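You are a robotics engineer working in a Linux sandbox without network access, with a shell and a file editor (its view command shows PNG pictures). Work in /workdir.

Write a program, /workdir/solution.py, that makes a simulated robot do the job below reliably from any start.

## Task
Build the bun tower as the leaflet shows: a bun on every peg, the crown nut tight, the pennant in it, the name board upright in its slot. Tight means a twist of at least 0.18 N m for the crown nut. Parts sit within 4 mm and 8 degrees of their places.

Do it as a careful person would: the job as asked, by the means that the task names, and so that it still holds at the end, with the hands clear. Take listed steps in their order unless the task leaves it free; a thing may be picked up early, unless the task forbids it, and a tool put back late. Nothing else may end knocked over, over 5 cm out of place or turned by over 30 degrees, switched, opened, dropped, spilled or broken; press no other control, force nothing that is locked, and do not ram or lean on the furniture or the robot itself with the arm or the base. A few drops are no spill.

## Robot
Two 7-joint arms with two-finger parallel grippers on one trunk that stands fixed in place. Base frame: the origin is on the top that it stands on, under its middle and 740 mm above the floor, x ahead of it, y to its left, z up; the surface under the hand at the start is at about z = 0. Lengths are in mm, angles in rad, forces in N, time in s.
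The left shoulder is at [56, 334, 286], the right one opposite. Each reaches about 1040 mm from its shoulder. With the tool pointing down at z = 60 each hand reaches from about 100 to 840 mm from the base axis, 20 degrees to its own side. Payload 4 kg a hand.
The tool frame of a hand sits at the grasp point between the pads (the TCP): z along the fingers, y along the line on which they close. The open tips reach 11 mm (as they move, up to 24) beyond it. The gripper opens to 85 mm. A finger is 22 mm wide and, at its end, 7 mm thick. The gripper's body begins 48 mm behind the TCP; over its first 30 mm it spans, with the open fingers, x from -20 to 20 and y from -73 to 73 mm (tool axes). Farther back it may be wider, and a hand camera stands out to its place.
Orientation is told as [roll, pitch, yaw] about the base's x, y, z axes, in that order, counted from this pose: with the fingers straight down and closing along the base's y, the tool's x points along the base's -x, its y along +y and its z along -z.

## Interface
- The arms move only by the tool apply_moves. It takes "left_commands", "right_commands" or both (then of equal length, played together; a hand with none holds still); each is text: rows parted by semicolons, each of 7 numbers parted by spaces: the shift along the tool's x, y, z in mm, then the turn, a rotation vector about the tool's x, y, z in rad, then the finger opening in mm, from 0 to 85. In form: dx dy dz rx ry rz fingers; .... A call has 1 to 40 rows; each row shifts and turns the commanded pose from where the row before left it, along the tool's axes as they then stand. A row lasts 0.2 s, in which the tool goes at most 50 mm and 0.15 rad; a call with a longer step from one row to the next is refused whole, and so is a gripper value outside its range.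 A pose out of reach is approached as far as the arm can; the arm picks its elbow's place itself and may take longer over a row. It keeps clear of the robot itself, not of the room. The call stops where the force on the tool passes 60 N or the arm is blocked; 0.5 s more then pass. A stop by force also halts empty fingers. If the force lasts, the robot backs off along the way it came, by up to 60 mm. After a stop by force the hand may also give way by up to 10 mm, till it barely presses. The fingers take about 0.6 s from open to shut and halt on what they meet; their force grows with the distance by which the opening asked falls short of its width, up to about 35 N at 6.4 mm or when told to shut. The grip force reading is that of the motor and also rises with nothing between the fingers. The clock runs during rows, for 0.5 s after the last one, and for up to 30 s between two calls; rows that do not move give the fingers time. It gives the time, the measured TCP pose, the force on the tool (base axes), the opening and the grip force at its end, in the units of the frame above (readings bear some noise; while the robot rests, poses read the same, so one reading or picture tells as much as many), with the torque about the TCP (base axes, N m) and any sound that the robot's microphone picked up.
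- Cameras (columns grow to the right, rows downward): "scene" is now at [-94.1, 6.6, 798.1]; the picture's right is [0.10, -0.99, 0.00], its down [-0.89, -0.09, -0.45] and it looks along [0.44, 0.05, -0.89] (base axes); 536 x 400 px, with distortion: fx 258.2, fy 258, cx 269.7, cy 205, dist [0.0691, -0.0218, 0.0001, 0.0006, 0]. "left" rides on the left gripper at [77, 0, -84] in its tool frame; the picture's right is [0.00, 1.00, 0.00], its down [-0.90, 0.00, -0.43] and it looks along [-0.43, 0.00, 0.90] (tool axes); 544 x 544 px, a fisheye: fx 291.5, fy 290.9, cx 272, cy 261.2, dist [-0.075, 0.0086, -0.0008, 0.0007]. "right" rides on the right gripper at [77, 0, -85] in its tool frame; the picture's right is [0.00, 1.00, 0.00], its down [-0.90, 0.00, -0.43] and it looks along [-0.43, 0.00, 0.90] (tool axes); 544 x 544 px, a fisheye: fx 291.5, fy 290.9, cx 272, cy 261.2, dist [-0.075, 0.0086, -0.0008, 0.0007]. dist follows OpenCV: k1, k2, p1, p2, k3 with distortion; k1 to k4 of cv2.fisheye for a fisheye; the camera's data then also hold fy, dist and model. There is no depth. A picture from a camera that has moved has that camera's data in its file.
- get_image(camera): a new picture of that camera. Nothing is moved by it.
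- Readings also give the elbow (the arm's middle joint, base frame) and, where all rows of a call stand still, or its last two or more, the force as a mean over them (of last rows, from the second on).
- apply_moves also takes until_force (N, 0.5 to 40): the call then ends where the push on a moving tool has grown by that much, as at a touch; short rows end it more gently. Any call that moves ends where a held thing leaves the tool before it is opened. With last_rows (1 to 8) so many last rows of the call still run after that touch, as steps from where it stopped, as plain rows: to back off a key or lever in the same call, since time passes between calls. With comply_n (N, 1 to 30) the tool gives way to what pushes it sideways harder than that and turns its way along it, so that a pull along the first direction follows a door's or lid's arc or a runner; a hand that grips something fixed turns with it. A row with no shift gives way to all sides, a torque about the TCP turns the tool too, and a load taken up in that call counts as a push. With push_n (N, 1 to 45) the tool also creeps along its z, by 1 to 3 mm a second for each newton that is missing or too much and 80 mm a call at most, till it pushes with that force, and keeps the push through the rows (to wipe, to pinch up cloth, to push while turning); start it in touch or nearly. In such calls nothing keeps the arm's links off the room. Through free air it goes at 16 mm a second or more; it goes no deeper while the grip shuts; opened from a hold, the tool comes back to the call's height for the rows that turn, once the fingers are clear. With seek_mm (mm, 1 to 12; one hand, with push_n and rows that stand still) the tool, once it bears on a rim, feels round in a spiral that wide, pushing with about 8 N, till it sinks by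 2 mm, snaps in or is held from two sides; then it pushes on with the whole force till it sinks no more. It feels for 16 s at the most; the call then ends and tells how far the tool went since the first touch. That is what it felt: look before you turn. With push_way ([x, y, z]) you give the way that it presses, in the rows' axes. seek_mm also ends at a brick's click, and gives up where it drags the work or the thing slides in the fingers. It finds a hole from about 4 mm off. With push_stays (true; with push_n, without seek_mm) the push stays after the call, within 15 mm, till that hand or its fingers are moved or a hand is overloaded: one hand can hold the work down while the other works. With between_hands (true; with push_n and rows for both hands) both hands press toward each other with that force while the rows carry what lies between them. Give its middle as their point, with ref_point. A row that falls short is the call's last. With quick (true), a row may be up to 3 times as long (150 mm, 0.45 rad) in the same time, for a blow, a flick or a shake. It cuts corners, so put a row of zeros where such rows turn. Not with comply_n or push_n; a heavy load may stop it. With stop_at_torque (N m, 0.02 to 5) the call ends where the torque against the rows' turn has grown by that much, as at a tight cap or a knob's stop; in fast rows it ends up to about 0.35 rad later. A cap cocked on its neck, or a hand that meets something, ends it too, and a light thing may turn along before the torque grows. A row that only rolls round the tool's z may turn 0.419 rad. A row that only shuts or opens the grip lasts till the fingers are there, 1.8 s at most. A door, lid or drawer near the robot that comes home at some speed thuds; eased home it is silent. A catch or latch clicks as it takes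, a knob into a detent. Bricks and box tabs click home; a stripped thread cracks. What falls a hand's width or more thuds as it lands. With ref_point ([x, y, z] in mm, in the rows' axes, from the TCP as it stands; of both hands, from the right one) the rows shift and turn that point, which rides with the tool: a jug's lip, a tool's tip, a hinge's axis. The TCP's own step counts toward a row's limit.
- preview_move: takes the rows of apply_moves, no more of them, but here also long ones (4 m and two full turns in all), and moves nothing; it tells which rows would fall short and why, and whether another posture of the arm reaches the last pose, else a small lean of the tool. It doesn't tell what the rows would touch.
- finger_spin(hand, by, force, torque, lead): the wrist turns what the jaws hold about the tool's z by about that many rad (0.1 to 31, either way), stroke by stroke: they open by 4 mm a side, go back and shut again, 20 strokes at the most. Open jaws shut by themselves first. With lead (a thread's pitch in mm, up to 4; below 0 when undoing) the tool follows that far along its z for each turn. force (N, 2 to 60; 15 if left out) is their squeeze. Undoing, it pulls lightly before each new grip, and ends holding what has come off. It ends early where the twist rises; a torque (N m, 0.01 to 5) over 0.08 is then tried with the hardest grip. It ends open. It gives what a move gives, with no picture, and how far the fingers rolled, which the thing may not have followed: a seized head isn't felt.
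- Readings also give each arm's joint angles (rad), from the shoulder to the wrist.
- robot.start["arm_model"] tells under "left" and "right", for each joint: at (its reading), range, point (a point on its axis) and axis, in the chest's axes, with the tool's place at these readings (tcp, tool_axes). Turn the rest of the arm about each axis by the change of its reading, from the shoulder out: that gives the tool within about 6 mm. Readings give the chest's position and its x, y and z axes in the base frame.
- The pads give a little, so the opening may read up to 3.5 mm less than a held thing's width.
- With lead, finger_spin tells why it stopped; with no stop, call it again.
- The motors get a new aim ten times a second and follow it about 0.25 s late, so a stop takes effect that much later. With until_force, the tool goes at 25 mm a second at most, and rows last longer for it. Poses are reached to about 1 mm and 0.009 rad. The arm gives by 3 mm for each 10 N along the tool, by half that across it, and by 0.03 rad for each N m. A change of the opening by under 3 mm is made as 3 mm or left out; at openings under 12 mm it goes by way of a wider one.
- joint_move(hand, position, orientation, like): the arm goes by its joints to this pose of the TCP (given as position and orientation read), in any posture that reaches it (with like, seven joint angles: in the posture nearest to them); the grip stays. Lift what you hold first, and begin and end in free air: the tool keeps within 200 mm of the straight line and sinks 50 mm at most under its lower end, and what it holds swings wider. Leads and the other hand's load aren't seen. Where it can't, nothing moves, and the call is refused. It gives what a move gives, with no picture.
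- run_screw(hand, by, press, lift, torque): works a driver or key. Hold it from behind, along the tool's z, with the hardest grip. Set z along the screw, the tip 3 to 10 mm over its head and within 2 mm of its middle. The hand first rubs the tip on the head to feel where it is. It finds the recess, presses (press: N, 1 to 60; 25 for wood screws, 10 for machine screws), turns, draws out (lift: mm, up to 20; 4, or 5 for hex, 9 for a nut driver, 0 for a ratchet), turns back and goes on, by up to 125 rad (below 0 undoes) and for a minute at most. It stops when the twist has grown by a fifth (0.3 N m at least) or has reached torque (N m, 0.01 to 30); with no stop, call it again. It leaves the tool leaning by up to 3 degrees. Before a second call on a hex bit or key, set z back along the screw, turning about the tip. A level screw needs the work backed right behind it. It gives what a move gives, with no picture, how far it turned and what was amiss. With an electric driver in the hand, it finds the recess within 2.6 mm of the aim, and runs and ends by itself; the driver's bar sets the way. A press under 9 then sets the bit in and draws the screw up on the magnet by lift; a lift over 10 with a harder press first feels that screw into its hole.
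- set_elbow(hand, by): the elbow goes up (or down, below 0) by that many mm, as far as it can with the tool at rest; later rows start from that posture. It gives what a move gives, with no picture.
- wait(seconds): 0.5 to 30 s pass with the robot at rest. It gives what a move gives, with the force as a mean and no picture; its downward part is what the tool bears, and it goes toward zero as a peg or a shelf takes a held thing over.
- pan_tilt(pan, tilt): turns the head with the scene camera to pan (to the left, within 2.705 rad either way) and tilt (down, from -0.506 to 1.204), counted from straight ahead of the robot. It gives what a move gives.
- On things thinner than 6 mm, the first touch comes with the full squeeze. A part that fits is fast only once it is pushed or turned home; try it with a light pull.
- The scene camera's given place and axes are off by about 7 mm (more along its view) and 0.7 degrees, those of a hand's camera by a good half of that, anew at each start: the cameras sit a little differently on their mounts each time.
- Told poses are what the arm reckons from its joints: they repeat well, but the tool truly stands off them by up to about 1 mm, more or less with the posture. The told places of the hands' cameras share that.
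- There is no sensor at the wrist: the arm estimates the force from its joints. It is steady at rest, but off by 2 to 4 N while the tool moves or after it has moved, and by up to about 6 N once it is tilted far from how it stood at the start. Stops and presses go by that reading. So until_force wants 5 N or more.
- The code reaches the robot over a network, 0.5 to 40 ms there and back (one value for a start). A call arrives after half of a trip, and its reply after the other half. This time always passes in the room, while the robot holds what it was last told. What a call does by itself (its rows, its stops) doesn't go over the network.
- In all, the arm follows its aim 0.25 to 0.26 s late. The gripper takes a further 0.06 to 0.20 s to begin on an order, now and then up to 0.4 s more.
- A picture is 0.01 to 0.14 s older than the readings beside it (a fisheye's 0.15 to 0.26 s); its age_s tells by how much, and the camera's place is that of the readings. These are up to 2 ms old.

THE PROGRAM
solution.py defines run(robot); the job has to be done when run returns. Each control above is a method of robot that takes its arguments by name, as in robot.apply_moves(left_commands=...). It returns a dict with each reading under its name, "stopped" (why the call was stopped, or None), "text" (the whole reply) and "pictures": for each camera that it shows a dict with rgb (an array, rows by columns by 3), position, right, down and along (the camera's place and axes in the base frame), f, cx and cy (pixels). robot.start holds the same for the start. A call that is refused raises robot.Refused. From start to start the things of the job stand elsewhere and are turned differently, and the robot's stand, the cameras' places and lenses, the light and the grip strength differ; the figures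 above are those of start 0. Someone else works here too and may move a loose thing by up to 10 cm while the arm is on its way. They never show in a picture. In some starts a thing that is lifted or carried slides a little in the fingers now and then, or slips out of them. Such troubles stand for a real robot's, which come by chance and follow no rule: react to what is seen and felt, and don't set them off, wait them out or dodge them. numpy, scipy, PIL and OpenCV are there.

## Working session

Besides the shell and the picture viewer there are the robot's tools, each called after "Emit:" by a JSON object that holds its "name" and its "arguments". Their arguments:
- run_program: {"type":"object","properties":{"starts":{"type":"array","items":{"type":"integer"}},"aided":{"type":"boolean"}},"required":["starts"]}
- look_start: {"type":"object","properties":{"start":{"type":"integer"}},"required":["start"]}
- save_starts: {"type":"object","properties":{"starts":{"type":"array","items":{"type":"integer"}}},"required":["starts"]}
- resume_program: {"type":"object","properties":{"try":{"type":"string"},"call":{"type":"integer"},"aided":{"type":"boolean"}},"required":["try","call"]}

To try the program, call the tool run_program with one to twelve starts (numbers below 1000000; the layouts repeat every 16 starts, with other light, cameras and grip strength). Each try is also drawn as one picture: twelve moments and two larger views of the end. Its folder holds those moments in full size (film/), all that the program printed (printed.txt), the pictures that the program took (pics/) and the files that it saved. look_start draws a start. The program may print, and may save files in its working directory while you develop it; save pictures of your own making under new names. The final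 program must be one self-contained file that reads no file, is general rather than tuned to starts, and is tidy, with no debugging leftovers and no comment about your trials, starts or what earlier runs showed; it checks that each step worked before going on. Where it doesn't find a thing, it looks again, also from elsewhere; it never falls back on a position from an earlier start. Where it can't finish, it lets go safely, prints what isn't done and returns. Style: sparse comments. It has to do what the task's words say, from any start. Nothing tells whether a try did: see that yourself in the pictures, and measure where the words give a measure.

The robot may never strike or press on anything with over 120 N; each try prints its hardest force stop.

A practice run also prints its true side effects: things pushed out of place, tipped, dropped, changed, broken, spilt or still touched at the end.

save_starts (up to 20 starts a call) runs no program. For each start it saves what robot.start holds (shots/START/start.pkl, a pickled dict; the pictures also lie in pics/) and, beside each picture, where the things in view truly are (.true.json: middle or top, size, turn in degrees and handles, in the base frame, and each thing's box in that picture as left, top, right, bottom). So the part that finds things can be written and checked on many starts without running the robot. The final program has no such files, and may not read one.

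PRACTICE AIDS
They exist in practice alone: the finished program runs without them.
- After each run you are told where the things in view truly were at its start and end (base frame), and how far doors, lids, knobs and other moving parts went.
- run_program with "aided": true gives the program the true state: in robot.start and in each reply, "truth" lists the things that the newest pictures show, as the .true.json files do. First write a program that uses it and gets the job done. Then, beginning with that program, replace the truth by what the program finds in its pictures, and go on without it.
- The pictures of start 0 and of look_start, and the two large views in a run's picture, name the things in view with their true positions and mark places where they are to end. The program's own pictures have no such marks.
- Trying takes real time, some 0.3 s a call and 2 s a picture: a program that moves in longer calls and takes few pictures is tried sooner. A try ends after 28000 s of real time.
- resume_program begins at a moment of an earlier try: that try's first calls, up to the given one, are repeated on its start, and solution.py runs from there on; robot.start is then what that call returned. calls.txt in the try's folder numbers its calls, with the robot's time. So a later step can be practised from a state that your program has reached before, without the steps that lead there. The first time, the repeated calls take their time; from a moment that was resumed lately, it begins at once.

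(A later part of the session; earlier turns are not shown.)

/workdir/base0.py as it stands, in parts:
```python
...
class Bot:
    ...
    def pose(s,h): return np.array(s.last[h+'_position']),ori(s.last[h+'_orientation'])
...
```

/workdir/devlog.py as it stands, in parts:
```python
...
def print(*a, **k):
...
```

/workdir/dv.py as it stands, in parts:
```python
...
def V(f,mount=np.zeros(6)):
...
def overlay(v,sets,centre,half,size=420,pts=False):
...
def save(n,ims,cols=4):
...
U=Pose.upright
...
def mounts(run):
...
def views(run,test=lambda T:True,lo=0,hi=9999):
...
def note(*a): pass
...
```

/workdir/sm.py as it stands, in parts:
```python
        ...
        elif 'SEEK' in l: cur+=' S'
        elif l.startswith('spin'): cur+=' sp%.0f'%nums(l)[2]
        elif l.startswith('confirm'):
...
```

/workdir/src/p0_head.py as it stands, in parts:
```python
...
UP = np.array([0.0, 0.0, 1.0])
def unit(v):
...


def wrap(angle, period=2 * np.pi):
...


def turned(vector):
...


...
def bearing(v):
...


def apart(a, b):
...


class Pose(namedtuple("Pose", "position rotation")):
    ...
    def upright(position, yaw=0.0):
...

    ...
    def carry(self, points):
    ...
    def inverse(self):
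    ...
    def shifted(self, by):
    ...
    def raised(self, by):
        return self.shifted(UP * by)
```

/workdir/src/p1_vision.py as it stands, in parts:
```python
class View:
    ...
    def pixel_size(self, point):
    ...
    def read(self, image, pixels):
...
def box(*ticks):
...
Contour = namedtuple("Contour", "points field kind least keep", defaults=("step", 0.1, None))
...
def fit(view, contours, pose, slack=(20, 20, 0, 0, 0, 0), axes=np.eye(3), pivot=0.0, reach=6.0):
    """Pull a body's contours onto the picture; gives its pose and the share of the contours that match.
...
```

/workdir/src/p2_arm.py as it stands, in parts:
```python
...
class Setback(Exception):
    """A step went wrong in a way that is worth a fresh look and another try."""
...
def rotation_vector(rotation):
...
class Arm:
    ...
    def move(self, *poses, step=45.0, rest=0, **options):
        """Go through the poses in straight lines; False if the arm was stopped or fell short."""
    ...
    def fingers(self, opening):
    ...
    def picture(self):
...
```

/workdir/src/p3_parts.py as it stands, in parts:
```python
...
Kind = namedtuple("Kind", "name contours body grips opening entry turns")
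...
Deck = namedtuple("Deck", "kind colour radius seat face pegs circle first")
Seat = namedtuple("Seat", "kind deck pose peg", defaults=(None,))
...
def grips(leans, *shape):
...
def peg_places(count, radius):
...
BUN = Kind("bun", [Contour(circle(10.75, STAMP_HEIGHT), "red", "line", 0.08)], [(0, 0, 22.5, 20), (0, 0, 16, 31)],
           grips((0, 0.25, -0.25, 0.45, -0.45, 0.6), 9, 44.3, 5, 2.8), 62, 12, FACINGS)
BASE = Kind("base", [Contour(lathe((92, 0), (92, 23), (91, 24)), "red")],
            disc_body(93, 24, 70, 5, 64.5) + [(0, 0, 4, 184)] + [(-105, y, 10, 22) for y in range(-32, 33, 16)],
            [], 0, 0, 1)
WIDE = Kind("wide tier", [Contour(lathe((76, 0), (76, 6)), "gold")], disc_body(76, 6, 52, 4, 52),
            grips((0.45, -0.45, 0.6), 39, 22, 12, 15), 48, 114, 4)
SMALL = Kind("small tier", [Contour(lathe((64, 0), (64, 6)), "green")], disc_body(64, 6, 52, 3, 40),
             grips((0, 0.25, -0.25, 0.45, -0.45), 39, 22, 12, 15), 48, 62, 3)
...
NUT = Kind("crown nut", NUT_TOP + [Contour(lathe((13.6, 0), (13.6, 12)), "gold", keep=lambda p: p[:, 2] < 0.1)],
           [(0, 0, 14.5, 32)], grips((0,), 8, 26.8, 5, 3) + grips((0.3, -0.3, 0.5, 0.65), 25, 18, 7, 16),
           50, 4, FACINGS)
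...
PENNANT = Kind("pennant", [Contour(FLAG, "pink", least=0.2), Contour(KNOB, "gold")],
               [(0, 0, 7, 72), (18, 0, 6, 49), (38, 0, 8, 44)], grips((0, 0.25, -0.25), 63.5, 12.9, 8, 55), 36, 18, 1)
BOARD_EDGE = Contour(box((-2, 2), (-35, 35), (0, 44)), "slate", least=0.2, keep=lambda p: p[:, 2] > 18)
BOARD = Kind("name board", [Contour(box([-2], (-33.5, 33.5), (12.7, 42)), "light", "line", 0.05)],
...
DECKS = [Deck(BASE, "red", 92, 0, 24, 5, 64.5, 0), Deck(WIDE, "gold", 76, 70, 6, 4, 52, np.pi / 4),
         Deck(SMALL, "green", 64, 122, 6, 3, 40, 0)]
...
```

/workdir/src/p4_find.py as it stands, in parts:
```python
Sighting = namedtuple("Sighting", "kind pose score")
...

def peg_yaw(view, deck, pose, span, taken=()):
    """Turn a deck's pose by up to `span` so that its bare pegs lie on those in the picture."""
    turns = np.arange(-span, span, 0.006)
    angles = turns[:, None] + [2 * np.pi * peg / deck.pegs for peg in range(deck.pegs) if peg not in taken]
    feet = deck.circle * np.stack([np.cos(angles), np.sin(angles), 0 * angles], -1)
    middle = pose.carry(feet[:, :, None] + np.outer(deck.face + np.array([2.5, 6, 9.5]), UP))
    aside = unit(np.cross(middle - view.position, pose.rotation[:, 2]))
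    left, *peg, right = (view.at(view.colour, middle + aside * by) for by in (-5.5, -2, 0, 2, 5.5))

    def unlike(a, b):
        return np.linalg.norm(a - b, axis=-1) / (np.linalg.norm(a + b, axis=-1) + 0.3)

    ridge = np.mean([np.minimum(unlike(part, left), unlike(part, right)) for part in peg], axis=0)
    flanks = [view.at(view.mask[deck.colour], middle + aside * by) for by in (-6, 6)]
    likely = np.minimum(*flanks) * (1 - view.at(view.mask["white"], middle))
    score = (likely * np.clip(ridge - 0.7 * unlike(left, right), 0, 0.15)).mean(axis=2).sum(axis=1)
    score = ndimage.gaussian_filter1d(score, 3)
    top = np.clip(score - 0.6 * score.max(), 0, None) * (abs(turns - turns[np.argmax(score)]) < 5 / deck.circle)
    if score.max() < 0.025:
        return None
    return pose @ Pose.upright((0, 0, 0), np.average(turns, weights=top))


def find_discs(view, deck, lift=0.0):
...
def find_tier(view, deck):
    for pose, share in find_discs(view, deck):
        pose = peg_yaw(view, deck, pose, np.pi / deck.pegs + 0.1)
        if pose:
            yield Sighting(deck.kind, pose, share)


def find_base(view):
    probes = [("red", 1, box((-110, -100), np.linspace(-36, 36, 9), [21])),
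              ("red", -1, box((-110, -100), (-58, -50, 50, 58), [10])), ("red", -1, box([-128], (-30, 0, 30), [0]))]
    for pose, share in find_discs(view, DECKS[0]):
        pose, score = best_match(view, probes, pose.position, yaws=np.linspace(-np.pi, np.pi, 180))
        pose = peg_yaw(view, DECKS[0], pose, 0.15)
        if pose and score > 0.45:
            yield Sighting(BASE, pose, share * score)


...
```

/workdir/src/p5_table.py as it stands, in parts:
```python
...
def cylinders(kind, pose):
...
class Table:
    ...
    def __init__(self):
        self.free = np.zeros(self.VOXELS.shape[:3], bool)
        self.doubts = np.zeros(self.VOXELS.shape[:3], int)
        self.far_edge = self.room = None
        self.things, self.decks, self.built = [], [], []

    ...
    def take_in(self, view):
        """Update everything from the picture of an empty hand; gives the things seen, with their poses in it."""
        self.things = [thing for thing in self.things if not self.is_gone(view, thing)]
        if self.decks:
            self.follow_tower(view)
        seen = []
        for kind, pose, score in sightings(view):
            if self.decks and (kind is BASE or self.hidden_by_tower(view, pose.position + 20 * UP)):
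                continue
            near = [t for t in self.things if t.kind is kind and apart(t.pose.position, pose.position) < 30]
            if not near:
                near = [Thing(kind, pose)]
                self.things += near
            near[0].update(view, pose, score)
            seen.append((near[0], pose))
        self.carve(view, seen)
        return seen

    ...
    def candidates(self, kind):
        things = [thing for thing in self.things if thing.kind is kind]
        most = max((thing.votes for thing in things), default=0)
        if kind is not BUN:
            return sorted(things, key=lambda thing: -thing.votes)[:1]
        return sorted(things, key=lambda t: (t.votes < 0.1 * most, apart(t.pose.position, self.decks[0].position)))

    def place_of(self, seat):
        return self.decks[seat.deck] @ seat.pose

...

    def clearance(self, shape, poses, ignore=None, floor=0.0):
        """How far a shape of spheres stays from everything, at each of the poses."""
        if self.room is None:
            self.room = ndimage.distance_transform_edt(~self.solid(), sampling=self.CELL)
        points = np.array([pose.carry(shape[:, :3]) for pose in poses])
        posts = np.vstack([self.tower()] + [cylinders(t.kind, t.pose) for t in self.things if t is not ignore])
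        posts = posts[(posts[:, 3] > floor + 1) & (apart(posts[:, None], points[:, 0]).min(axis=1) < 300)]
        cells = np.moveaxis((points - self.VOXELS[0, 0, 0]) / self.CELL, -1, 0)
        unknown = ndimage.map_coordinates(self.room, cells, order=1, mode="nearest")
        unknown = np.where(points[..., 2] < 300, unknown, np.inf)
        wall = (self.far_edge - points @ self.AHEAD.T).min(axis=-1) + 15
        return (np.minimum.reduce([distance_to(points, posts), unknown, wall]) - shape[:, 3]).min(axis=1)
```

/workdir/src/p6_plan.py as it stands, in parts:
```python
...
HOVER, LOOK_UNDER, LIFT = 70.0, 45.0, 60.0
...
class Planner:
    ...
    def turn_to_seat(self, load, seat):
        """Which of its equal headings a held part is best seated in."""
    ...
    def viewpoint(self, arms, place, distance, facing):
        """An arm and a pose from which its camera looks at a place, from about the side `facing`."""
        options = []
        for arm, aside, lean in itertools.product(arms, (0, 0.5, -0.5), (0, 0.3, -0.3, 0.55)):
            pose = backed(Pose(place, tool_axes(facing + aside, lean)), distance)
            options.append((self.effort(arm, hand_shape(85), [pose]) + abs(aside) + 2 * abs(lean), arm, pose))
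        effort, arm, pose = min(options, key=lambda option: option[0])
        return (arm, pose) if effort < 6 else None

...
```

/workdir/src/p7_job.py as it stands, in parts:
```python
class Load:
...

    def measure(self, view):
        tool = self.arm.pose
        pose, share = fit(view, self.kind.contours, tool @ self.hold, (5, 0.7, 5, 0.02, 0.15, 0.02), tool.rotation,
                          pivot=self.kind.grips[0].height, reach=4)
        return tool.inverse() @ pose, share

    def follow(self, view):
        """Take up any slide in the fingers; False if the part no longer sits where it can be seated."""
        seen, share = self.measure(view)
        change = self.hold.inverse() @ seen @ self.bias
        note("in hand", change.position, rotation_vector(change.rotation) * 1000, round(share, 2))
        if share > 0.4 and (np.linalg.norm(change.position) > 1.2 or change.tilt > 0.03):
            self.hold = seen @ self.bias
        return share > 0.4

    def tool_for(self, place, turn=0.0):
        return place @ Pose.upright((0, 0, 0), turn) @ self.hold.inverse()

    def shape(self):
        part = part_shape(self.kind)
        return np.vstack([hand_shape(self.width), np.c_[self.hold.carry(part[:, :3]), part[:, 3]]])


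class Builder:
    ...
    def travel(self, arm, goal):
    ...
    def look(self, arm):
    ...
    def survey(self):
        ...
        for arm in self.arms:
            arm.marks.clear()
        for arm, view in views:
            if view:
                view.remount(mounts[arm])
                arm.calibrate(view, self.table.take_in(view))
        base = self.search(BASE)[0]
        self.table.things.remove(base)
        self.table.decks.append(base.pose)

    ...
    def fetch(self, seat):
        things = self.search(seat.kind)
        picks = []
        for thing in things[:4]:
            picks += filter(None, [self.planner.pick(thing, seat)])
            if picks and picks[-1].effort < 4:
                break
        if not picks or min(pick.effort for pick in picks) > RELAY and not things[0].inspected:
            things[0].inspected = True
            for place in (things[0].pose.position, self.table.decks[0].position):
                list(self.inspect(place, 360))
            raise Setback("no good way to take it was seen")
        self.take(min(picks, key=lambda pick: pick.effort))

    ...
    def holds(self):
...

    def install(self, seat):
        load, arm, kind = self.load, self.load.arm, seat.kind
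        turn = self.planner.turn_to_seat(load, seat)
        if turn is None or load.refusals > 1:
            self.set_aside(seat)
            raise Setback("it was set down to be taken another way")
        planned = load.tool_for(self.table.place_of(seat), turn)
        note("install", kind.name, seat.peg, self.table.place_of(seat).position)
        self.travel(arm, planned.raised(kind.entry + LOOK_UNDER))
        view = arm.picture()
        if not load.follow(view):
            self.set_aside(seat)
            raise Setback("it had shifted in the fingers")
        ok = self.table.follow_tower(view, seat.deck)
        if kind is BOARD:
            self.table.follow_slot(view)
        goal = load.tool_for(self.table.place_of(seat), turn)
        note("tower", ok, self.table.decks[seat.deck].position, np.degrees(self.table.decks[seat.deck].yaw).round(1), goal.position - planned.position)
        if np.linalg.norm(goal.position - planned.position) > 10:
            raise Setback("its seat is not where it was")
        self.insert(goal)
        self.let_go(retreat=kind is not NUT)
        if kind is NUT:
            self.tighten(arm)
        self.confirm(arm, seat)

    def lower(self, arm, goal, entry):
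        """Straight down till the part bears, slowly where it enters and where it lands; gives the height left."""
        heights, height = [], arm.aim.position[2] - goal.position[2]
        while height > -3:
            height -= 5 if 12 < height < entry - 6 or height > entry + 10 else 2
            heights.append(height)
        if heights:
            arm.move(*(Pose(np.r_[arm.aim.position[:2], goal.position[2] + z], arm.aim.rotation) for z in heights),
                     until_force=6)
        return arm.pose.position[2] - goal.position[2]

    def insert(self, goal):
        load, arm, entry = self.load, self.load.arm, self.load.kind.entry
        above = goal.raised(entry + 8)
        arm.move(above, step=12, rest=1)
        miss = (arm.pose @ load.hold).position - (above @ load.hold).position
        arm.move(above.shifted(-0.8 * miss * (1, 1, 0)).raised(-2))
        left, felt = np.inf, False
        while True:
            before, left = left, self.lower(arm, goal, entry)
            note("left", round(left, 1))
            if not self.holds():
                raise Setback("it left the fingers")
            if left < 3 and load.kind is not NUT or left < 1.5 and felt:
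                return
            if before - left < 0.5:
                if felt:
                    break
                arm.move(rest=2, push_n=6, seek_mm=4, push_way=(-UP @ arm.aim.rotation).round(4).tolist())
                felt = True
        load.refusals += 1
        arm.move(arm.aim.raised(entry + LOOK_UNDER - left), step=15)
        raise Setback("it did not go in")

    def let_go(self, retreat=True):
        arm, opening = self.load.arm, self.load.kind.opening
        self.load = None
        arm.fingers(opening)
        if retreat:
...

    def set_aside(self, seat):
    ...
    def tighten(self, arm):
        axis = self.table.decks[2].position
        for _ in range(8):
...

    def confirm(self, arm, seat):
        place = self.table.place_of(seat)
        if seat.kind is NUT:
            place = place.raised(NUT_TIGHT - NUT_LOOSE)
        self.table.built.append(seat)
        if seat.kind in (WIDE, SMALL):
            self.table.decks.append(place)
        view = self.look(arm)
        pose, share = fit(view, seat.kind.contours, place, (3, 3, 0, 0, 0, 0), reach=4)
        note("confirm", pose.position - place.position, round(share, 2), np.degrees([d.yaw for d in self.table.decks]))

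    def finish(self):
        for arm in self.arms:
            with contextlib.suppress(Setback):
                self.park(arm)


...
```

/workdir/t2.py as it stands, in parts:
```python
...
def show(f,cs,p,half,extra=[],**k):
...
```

Emit:
{"name": "resume_program", "arguments": {"try": "016_start15", "call": 309, "aided": true}}

```text
start 15: the program ran to its end; ended at 825 s after 9 calls; force stops 0; side effects: none; picture: runs/018_start15/film.png
truly, at the start (base frame, mm): bun tower base middle [273.0, -572.0, 92.0], turned -90.0 degrees; wide tower tier middle [43.0, -778.0, 26.0], turned 4.0 degrees; small tower tier middle [291.0, -926.0, 26.0], turned -16.0 degrees; model bun middle [36.0, -579.0, 16.0], turned -157.0 degrees; model bun middle [5.0, -156.0, 16.0], turned -37.0 degrees; model bun middle [443.0, -318.0, 16.0], turned 77.0 degrees; model bun middle [456.0, -200.0, 16.0], turned 7.0 degrees; model bun middle [164.0, -404.0, 16.0], turned -24.0 degrees; model bun middle [307.0, -389.0, 16.0], turned 89.0 degrees; model bun middle [205.0, -264.0, 16.0], turned -50.0 degrees; model bun middle [170.0, -177.0, 16.0], turned -118.0 degrees; model bun middle [236.0, -83.0, 16.0], turned 86.0 degrees; model bun middle [341.0, -122.0, 16.0], turned -54.0 degrees; model bun middle [4.0, -498.0, 16.0], turned 139.0 degrees; model bun middle [315.0, -310.0, 16.0], turned -148.0 degrees; pennant middle [290.0, -807.0, 43.0], turned 16.0 degrees
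truly, at the end (base frame, mm): bun tower base middle [273.0, -571.0, 92.0], turned -90.0 degrees; wide tower tier middle [284.0, -571.0, 96.0], turned 16.0 degrees; small tower tier middle [284.0, -571.0, 148.0], turned 53.0 degrees; model bun middle [279.0, -612.0, 144.0], turned -179.0 degrees; model bun middle [232.0, -609.0, 40.0], turned -147.0 degrees; model bun middle [329.0, -596.0, 92.0], turned -51.0 degrees; model bun middle [303.0, -509.0, 40.0], turned 65.0 degrees; model bun middle [348.0, -570.0, 40.0], turned -155.0 degrees; model bun middle [239.0, -547.0, 92.0], turned 141.0 degrees; model bun middle [259.0, -617.0, 92.0], turned 91.0 degrees; model bun middle [252.0, -548.0, 144.0], turned 3.0 degrees; model bun middle [320.0, -555.0, 144.0], turned -90.0 degrees; model bun middle [308.0, -527.0, 92.0], turned -69.0 degrees; model bun middle [231.0, -534.0, 40.0], turned 32.0 degrees; pennant middle [293.0, -591.0, 224.0], turned -66.0 degrees; name board middle [179.0, -572.0, 30.0], turned -89.0 degrees
[ 174.8 -573.7  109. ]
right {'name': 'bun tower base', 'centre': [273.0, -571.0, 92.0], 'size': [184.0, 205.0, 184.0], 'yaw': -90.0, 'tilt': 0, 'foot_top_z': [0.0, 184.0]}
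right {'name': 'wide tower tier', 'centre': [284.0, -571.0, 96.0], 'size': [152.0, 152.0, 52.0], 'yaw': 16.0, 'tilt': 0, 'foot_top_z': [70.0, 122.0]}
right {'name': 'small tower tier', 'centre': [284.0, -571.0, 148.0], 'size': [128.0, 128.0, 52.0], 'yaw': 53.0, 'tilt': 0, 'foot_top_z': [122.0, 174.0]}
right {'name': 'pennant', 'centre': [293.0, -591.0, 224.0], 'size': [52.0, 13.0, 71.0], 'yaw': -66.0, 'tilt': 6, 'foot_top_z': [185.0, 262.0]}
right {'name': 'name board', 'centre': [176.0, -574.0, 91.0], 'size': [70.0, 5.0, 44.0], 'yaw': -89.0, 'tilt': 0, 'foot_top_z': [69.0, 114.0]}
right {'name': 'crown nut', 'centre': [284.0, -571.0, 190.0], 'size': [28.0, 28.0, 32.0], 'yaw': 59.0, 'tilt': 0, 'foot_top_z': [174.0, 206.0]}
scene {'name': 'bun tower base', 'centre': [273.0, -571.0, 92.0], 'size': [184.0, 205.0, 184.0], 'yaw': -90.0, 'tilt': 0, 'foot_top_z': [0.0, 184.0]}
scene {'name': 'wide tower tier', 'centre': [284.0, -571.0, 96.0], 'size': [152.0, 152.0, 52.0], 'yaw': 16.0, 'tilt': 0, 'foot_top_z': [70.0, 122.0]}
scene {'name': 'small tower tier', 'centre': [284.0, -571.0, 148.0], 'size': [128.0, 128.0, 52.0], 'yaw': 53.0, 'tilt': 0, 'foot_top_z': [122.0, 174.0]}
scene {'name': 'pennant', 'centre': [293.0, -591.0, 224.0], 'size': [52.0, 13.0, 71.0], 'yaw': -66.0, 'tilt': 6, 'foot_top_z': [185.0, 262.0]}
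scene {'name': 'name board', 'centre': [176.0, -574.0, 91.0], 'size': [70.0, 5.0, 44.0], 'yaw': -89.0, 'tilt': 0, 'foot_top_z': [69.0, 114.0]}
scene {'name': 'crown nut', 'centre': [284.0, -571.0, 190.0], 'size': [28.0, 28.0, 32.0], 'yaw': 59.0, 'tilt': 0, 'foot_top_z': [174.0, 206.0]}
[ 179.  -572.1   49.9]
{'name': 'name board', 'centre': [179.0, -572.0, 30.0], 'size': [70.0, 5.0, 44.0], 'yaw': -89.0, 'tilt': 0, 'foot_top_z': [8.0, 52.0]}
```

```bash
cd /workdir
cat > t23.py <<'E'
from dv import *
import shutil
M=mounts('016_start15')['right']
ims=[]
for f in ['runs/016_start15/pics/355_right.png']+sorted(glob.glob('runs/017_start15/pics/*right.png'))[-1:]+sorted(glob.glob('runs/017_start15/pics/*right.png'))[2:3]:
    v=V(f,M); base=U((283.5,-571.3,0),0.0); c=base.carry([-105,0,20])
    outer=Contour(box((-113,-97),(-39.3,39.3),(0,20)),'red',keep=lambda p:p[:,0]<-98)
    mouth=Contour(box((-108.3,-103.2),(-35.2,35.2),[20]),'dark',least=.15)
    for C in ([outer],[mouth],[outer,mouth]):
        p,s=fit(v,C,base,(4,4,0,0,0,.05),reach=3); print(f[-14:],p.carry([-105,0,0]),round(p.yaw,3),round(s,2))
    ims.append(overlay(v,[(outer.points,base),(mouth.points,base)],c,46,500))
save('v/a.png',[np.uint8(np.clip(i*1.8,0,255)) for i in ims],3)
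def stamps(view,deck,pose,taken):
    out=[]
    for peg in taken:
        place=pose@U(peg_places(deck.pegs,deck.circle)[peg]+UP*deck.face)
        p,s=fit(view,BUN.contours,place,(5,5,0,0,0,0),reach=5)
        q=pose.inverse().carry(p.position)
        if s>.5: out.append((np.degrees(wrap(bearing(q)-2*np.pi*peg/deck.pegs)),np.hypot(*q[:2])-deck.circle,s))
    return out
for run,ax,yaw in (('016_start15',(283.5,-571.3),23),):
    for v in views(run,lambda T:apart(T.position,np.array(ax))<70 and T.position[2]>190,270,335):
        p,s=fit(v,SMALL.contours,U((*ax,122),np.radians(yaw)),(6,6,0,0,0,0),reach=5)
        print(v.k,v.T.position,p.position[:2],round(s,2),np.round(stamps(v,DECKS[2],p,range(3)),1).tolist())
E
python3 t23.py; grep -n "spin" runs/016_start9/log.txt | cut -c1-80; grep "^tower\|^confirm" runs/016_start9/log.txt | tail -8
```

```text
/355_right.png [ 178.3 -572.4    0. ] 0.008 0.84
/355_right.png [ 178.7 -571.2    0. ] 0.007 0.84
/355_right.png [ 178.6 -571.8    0. ] 0.008 0.84
/417_right.png [ 178.3 -572.1    0. ] 0.008 0.89
/417_right.png [ 178.5 -571.2    0. ] 0.006 0.83
/417_right.png [ 178.5 -571.9    0. ] 0.006 0.89
/364_right.png [ 178.8 -572.4    0. ] 0.007 0.78
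/364_right.png [ 178.6 -572.7    0. ] 0.007 0.75
/364_right.png [ 178.7 -572.4    0. ] 0.009 0.78
274 [ 253.7 -545.7  222.5] [ 284. -572.] 0.79 [[1.2, 0.8, 1.0], [-1.5, -0.2, 0.9]]
285 [ 278.5 -621.   213.5] [ 284.1 -570.4] 0.64 []
300 [ 285.9 -570.5  257.1] [ 283.8 -571.1] 0.7 [[1.6, 0.3, 0.9], [0.5, 0.9, 1.0]]
320 [ 283.2 -572.7  272.9] [ 283.5 -571.7] 0.79 [[1.0, 0.6, 0.8], [-0.0, -0.7, 0.8], [0.4, 0.7, 0.9]]
328 [ 284.2 -574.3  330.3] [ 283.5 -571.9] 0.86 [[0.1, -0.6, 0.8], [0.3, 0.7, 0.8]]
334 [ 284.5 -574.9  339.7] [ 283.8 -571.7] 0.83 [[0.2, -0.6, 0.8], [0.1, 0.8, 0.7]]
342:spin [ 383.7 -295.4  204.9] None 12.601
344:spin [ 384.4 -295.7  201.7] None 12.601
346:spin [ 384.5 -295.4  199.2] the twist at the wrist rose to the torque asked 
tower True [ 384.1 -292.1  122. ] 6.8 [-0.3 -0.1  0. ]
confirm [1.  0.2 0. ] 0.95 [-3.5 45.3  5.3]
tower True [ 384.5 -292.   122. ] 6.2 [ 0.6 -0.1  0. ]
confirm [0.3 0.6 0. ] 1.0 [-3.5 45.3  6.2]
tower True [ 384.1 -291.9  122. ] 6.2 [-0.5 -0.1  0. ]
confirm [-0.1 -3.6  0. ] 0.65 [-3.5 45.3  6.2]
tower True [ 383.9 -295.1  122. ] 6.2 [0. 0. 0.]
confirm [ 0.5 -6.3  0. ] 0.72 [-3.5 45.3  6.2]
```

View /workdir/v/a.png

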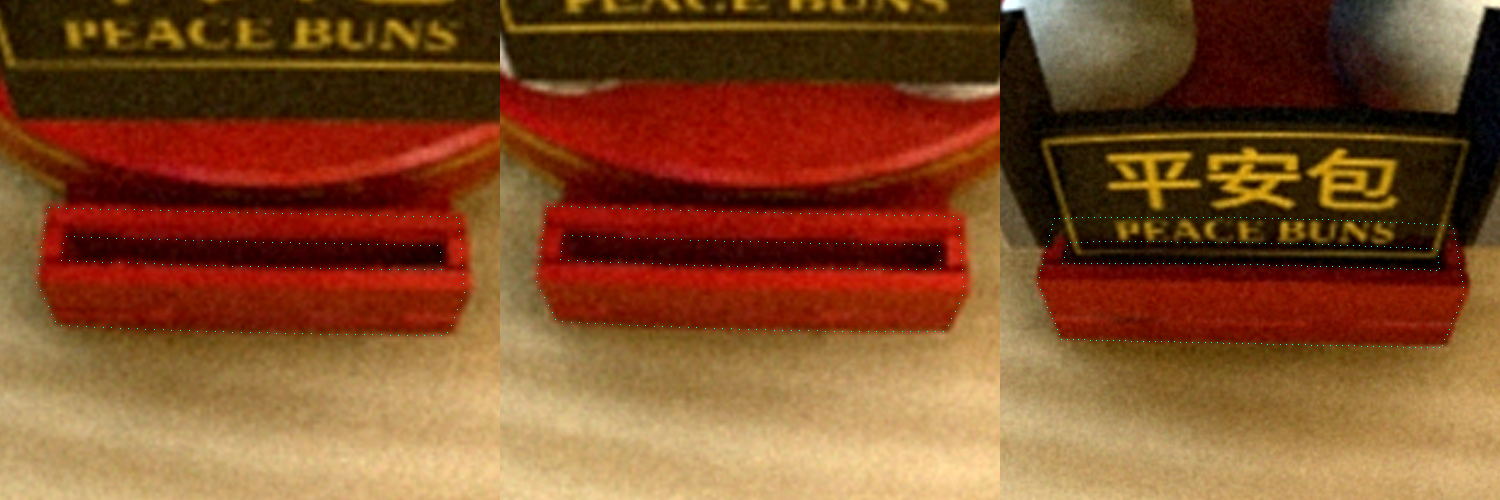

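```bash
cd /workdir && python3 - <<'E'
def sub(p, *pairs):
    s=open(p).read()
    for a,b in zip(pairs[::2],pairs[1::2]):
        assert s.count(a)==1,(p,a,s.count(a))
        s=s.replace(a,b)
    open(p,'w').write(s)
def between(p,a,b,new):
    s=open(p).read(); i=s.index(a); j=s.index(b,i+1) if b else len(s)
    open(p,'w').write(s[:i]+new+s[j:])
open('ed.py','w').write('''def sub(p, *pairs):
    p='/workdir/src/'+p; s=open(p).read()
    for a,b in zip(pairs[::2],pairs[1::2]):
        assert s.count(a)==1,(p,a,s.count(a))
        s=s.replace(a,b)
    open(p,'w').write(s)
def between(p,a,b,new):
    p='/workdir/src/'+p; s=open(p).read(); i=s.index(a); j=s.index(b,i+1) if b else len(s)
    open(p,'w').write(s[:i]+new+s[j:])
''')
from ed import *
between('p3_parts.py','BOARD_EDGE = ',None,'''SLAB = box((-2.3, 2.3), (-35, 35), (0, 44))
BOARD_EDGE = Contour(SLAB, "slate", least=0.2, keep=lambda p: p[:, 2] > 16)
BOARD = Kind("name board", [Contour(box([-2.3], (-33.5, 33.5), (12.7, 42)), "light", "line", 0.05),
                            Contour(SLAB, "slate", least=0.2, keep=lambda p: p[:, 2] > 43.9)],
             [(0, y, 8, 44) for y in range(-27, 28, 18)], grips((0.2, 0.1, 0.35, 0, 0.5), 34, 70, 9, 19), 85, 12, 2)
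SLOT = [Contour(box((-113, -97), (-39.3, 39.3), (0, 20)), "red", keep=lambda p: p[:, 0] < -98),
        Contour(box((-108.3, -103.2), (-35.2, 35.2), [20]), "dark", least=0.15)]

DECKS = [Deck(BASE, "red", 92, 0, 24, 5, 64.5, 0), Deck(WIDE, "gold", 76, 70, 6, 4, 52, np.pi / 4),
         Deck(SMALL, "green", 64, 122, 6, 3, 40, 0)]
TIERS = {deck.kind.name: deck for deck in DECKS[1:]}
NUT_LOOSE, NUT_TIGHT, PENNANT_IN_RACK, BOARD_IN_RACK = 181.5, 174.0, 7.0, 8.0


def leaflet():
    """The seats in the order of building, in the frame of the base, whose x points away from the slot."""
    for level, deck in enumerate(DECKS):
        pose = Pose.upright(UP * deck.seat, deck.first)
        if level:
            yield Seat(deck.kind, level - 1, pose)
        for peg, place in enumerate(peg_places(deck.pegs, deck.circle)):
            yield Seat(BUN, level, pose @ Pose.upright(place + UP * deck.face), peg)
    yield Seat(NUT, 2, Pose.upright(UP * NUT_LOOSE))
    yield Seat(PENNANT, 2, Pose.upright(UP * (NUT_TIGHT + 14), -np.pi / 2))
    yield Seat(BOARD, 0, Pose.upright((-105, 0, 8)))


''')
sub('p3_parts.py','(-105, y, 10, 22)','(-105, y, 10, 20)','grips((0, 0.25, -0.25, 0.45, -0.45, 0.6), 9,','grips((0, -0.25, 0.25, -0.45, 0.45, 0.6), 9,')
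sub('p4_find.py','''    """Turn a deck's pose by up to `span` so that its bare pegs lie on those in the picture."""
''','''    """The turn, of up to `span`, that lays a deck's bare pegs on those in the picture; None if they don't show."""
''','def peg_yaw(','def peg_turn(','''    if score.max() < 0.025:
        return None
    return pose @ Pose.upright((0, 0, 0), np.average(turns, weights=top))
''','''    return np.average(turns, weights=top) if score.max() > 0.025 else None


def deck_turn(view, deck, pose, taken):
    """How far a deck is turned from a pose, by its bare pegs and by the buns on the others."""
    turns = [peg_turn(view, deck, pose, 0.2, taken)] if len(taken) < deck.pegs else []
    for place in peg_places(deck.pegs, deck.circle)[taken]:
        bun, share = fit(view, BUN.contours, pose @ Pose.upright(place + UP * deck.face), (5, 5, 0, 0, 0, 0), reach=5)
        seen = pose.inverse().carry(bun.position)
        if share > 0.55 and abs(np.hypot(*seen[:2]) - deck.circle) < 2.5:
            turns.append(wrap(bearing(seen) - bearing(place)))
    return np.median([turn for turn in turns if turn is not None] or [0.0])
''','''        pose = peg_yaw(view, deck, pose, np.pi / deck.pegs + 0.1)
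        if pose:
            yield Sighting(deck.kind, pose, share)
''','''        turn = peg_turn(view, deck, pose, np.pi / deck.pegs + 0.1)
        if turn is not None:
            yield Sighting(deck.kind, pose.spun(turn), share)
''','''        pose = peg_yaw(view, DECKS[0], pose, 0.15)
        if pose and score > 0.45:
            yield Sighting(BASE, pose, share * score)
''','''        turn = peg_turn(view, DECKS[0], pose, 0.15)
        if turn is not None and score > 0.45:
            yield Sighting(BASE, pose.spun(turn), share * score)
''','np.linspace(-36, 36, 9), [21])','np.linspace(-36, 36, 9), [19])')
sub('p0_head.py','''        return self.shifted(UP * by)
''','''        return self.shifted(UP * by)

    def spun(self, angle):
        return Pose(self.position, self.rotation @ turned(UP * angle))
''')
sub('p5_table.py','self.things, self.decks, self.built = [], [], []','self.things, self.built = [], []\n        self.base, self.twists = None, [0.0]',
'''        if self.decks:
            self.follow_tower(view)''','''        if self.base:
            self.follow_tower(view)''','if self.decks and (kind is BASE','if self.base and (kind is BASE','self.decks[0].position)))','self.base.position)))')
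between('p5_table.py','    def place_of','    def clearance','''    def deck(self, level):
        return self.base @ Pose.upright(UP * DECKS[level].seat, DECKS[level].first + self.twists[level])

    def place_of(self, seat):
        return self.base.spun(self.twists[seat.deck] if seat.kind is BUN else 0) @ seat.pose

    def tower(self, rod=True):
        if not self.base:
            return np.zeros((0, 4))
        posts = np.vstack([cylinders(BASE, self.base)] + [cylinders(s.kind, self.place_of(s)) for s in self.built])
        return posts if rod else posts[posts[:, 2] > 10]

    def follow_tower(self, view, level=-1):
        """Measure a deck anew and move the whole tower with it; False if it does not show well enough."""
        level %= len(self.twists)
        deck, before = DECKS[level], self.deck(level)
        size = view.pixel_size(before.position)
        pose, share = fit(view, deck.kind.contours, before, (6, 6, 0, 0, 0, 0), reach=5)
        if share < 0.3:
            found = [pose for pose, _ in find_discs(view, deck, deck.seat) if apart(pose.position, before.position) < 130]
            if not found:
                return False
            pose = Pose(found[0].position, before.rotation)
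        shift = pose.position - before.position
        if size < 1.0 or np.linalg.norm(shift) > 3 + 5 * size:
            turn = deck_turn(view, deck, pose, [s.peg for s in self.built if s.deck == level and s.kind is BUN])
            self.base = self.base.shifted(shift).spun(0 if level else turn)
            self.twists[level] += turn if level else 0
        return True

    def follow_slot(self, view):
        slot = self.base.carry([-105, 0, 0])
        mouth = [contour._replace(points=contour.points + (105, 0, 0), keep=contour.keep) for contour in SLOT]
        pose, share = fit(view, SLOT, Pose(slot, self.base.rotation), (5, 5, 0, 0, 0, 0.08), reach=6)
        if share > 0.5:
            self.base = pose @ Pose.upright((105, 0, 0))
        return share > 0.5

''')
sub('p5_table.py','''        slot = self.base.carry([-105, 0, 0])
        mouth = [contour._replace(points=contour.points + (105, 0, 0), keep=contour.keep) for contour in SLOT]
        pose, share = fit(view, SLOT, Pose(slot, self.base.rotation), (5, 5, 0, 0, 0, 0.08), reach=6)
        if share > 0.5:
            self.base = pose @ Pose.upright((105, 0, 0))
''','''        pose, share = fit(view, SLOT, self.base @ SLOT_PLACE, (5, 5, 0, 0, 0, 0.08), reach=6)
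        if share > 0.5:
            self.base = pose @ SLOT_PLACE.inverse()
''')
sub('p3_parts.py','''SLOT = [Contour(box((-113, -97), (-39.3, 39.3), (0, 20)), "red", keep=lambda p: p[:, 0] < -98),
        Contour(box((-108.3, -103.2), (-35.2, 35.2), [20]), "dark", least=0.15)]
''','''SLOT = [Contour(box((-8, 8), (-39.3, 39.3), (0, 20)), "red", keep=lambda p: p[:, 0] < 7),
        Contour(box((-3.3, 1.8), (-35.2, 35.2), [20]), "dark", least=0.15)]
SLOT_PLACE = Pose.upright((-105, 0, 0))
''','Pose.upright((-105, 0, 8)))','SLOT_PLACE.raised(8))')
sub('p6_plan.py','(0, 0.3, -0.3, 0.55)):','(0.3, 0, 0.55, -0.3)):','2 * abs(lean), arm','2 * abs(lean - 0.3), arm')
sub('p7_job.py','self.table.decks.append(base.pose)','self.table.base = base.pose','self.table.decks[0].position','self.table.base.position','axis = self.table.decks[2].position','axis = self.table.base.position',
'return place @ Pose.upright((0, 0, 0), turn) @ self.hold.inverse()','return place.spun(turn) @ self.hold.inverse()')
between('p7_job.py','    def measure(self','    def tool_for','''    def measure(self, view):
        """The part's pose in the tool's frame; it is taken to have tipped only where a mere slide fits worse."""
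        tool, pivot = self.arm.pose, self.kind.grips[0].height
        slid, tipped = (fit(view, self.kind.contours, tool @ self.hold, (3, 0.7, 5, 0.2 * tip, tip, 0.2 * tip),
                            tool.rotation, pivot, reach=4) for tip in (0, 0.15))
        pose, share = tipped if tipped[1] > slid[1] + 0.1 else slid
        return tool.inverse() @ pose, share

    def follow(self, view):
        """Take up any slide in the fingers; False if the part no longer sits where it can be seated."""
        seen, share = self.measure(view)
        change = self.hold.inverse() @ seen @ self.bias
        note("in hand", change.position, rotation_vector(change.rotation) * 1000, round(share, 2))
        if share > 0.4 and (np.linalg.norm(change.position) > 1.0 or change.tilt > 0.03):
            self.hold = seen @ self.bias
        if self.kind.name in TIERS:
            turn = peg_turn(view, TIERS[self.kind.name], self.arm.pose @ self.hold, 0.25)
            note("tier turn", turn and round(np.degrees(turn), 1))
            self.hold = self.hold.spun(turn or 0.0)
        return share > 0.4

''')
between('p7_job.py','    def install(self','    def lower','''    def install(self, seat):
        load, arm, kind = self.load, self.load.arm, seat.kind
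        turn = self.planner.turn_to_seat(load, seat)
        if turn is None or load.refusals > 1:
            self.set_aside(seat)
            raise Setback("it was set down to be taken another way")
        planned = load.tool_for(self.table.place_of(seat), turn)
        note("install", kind.name, seat.peg, self.table.place_of(seat).position)
        self.travel(arm, planned.raised(kind.entry + LOOK_UNDER))
        view = arm.picture()
        if not load.follow(view):
            self.set_aside(seat)
            raise Setback("it had shifted in the fingers")
        ok = self.table.follow_slot(view) if kind is BOARD else self.table.follow_tower(view, seat.deck)
        goal = load.tool_for(self.table.place_of(seat), turn)
        note("tower", ok, self.table.base.position, np.degrees([self.table.base.yaw, *self.table.twists[1:]]), goal.position - planned.position)
        if np.linalg.norm(goal.position - planned.position) > 12:
            raise Setback("its seat is not where it was")
        if not (self.find_slot(goal) if kind is BOARD else self.insert(goal)):
            load.refusals += 1
            arm.move(Pose(np.r_[arm.aim.position[:2], planned.position[2] + kind.entry + LOOK_UNDER], arm.aim.rotation), step=15)
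            raise Setback("it did not go in")
        if kind is BUN and seat.deck:
            self.square_tier(seat)
        self.let_go(retreat=kind is not NUT)
        if kind is NUT:
            self.tighten(arm)
        self.confirm(arm, seat)

''')
between('p7_job.py','    def insert(self','    def let_go','''    def aim_above(self, goal, height):
        """Bring the held part over its seat, making up for what the arm falls short by."""
        arm, hold, above = self.load.arm, self.load.hold, goal.raised(height + 2)
        arm.move(above, step=12, rest=1)
        miss = (arm.pose @ hold).position - (above @ hold).position
        twist = rotation_vector(arm.pose.rotation @ above.rotation.T) * UP
        arm.move(Pose(above.position - 0.8 * miss * (1, 1, 0) - 2 * UP, turned(-0.6 * twist) @ above.rotation))

    def press_home(self, goal):
        """Lower again and again while the part still sinks; gives the height left."""
        left = np.inf
        while True:
            before, left = left, self.lower(self.load.arm, goal, self.load.kind.entry)
            note("left", round(left, 1))
            if not self.holds():
                raise Setback("it left the fingers")
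            if left < 0.8 or before - left < 0.5:
                return left

    def insert(self, goal):
        arm, kind = self.load.arm, self.load.kind
        self.aim_above(goal, kind.entry + 6)
        if self.press_home(goal) < (0.8 if kind is NUT else 3):
            return True
        arm.move(rest=2, push_n=6, seek_mm=4, push_way=(-UP @ arm.aim.rotation).round(4).tolist())
        return self.press_home(goal) < (1.3 if kind is NUT else 3)

    def find_slot(self, goal):
        """Try the board at small steps across the slot; feeling round would tip it over in the fingers."""
        for across in (0, 1.3, -1.3, 2.6, -2.6, 3.9, -3.9):
            self.aim_above(goal.shifted(across * self.table.base.rotation[:, 0]), BOARD.entry + 4)
            if abs(self.press_home(goal)) < 4:
                return True
            self.load.arm.move(self.load.arm.aim.raised(goal.position[2] + BOARD.entry + 6 - self.load.arm.aim.position[2]), step=8)
        return False

    def square_tier(self, seat):
        """A tier turns freely on the rod: take it by the bun just set to where the leaflet has it."""
        arm, ideal = self.load.arm, self.table.base @ seat.pose
        along = unit(np.cross(UP, ideal.position - self.table.base.position))
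        shift = along @ (ideal.position - (arm.pose @ self.load.hold).position)
        note("square", round(shift, 1))
        if abs(shift) > 0.8:
            arm.move(arm.aim.shifted(along * (shift + 0.5 * np.sign(shift))).raised(1), step=2, rest=1)
            self.table.twists[seat.deck] = 0.0

''')
between('p7_job.py','    def confirm(self','    def finish','''    def confirm(self, arm, seat):
        place = self.table.place_of(seat)
        if seat.kind is NUT:
            place = place.raised(NUT_TIGHT - NUT_LOOSE)
        self.table.built.append(seat)
        if seat.kind.name in TIERS:
            self.table.twists.append(0.0)
        view = self.look(arm)
        place = self.table.place_of(seat).raised(NUT_TIGHT - NUT_LOOSE if seat.kind is NUT else 0)
        tip = 0.1 * (seat.kind is PENNANT)
        pose, share = fit(view, seat.kind.contours, place, (3, 3, 0, tip, tip, tip), reach=4)
        note("confirm", pose.position - place.position, round(share, 2), np.degrees([self.table.base.yaw, *self.table.twists[1:]]))

''')
E
sed -i "s/elif l.startswith('spin')/elif l.startswith('square') and abs(nums(l)[0])>2: cur+=' q%.0f'%nums(l)[0]\n        elif l.startswith('tier turn'): cur+=' t'+l.split()[-1]\n        elif l.startswith('spin')/" sm.py; grep -n "peg_yaw\|decks" src/*.py; ./mk.sh
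```

```text
1314 solution.py
```

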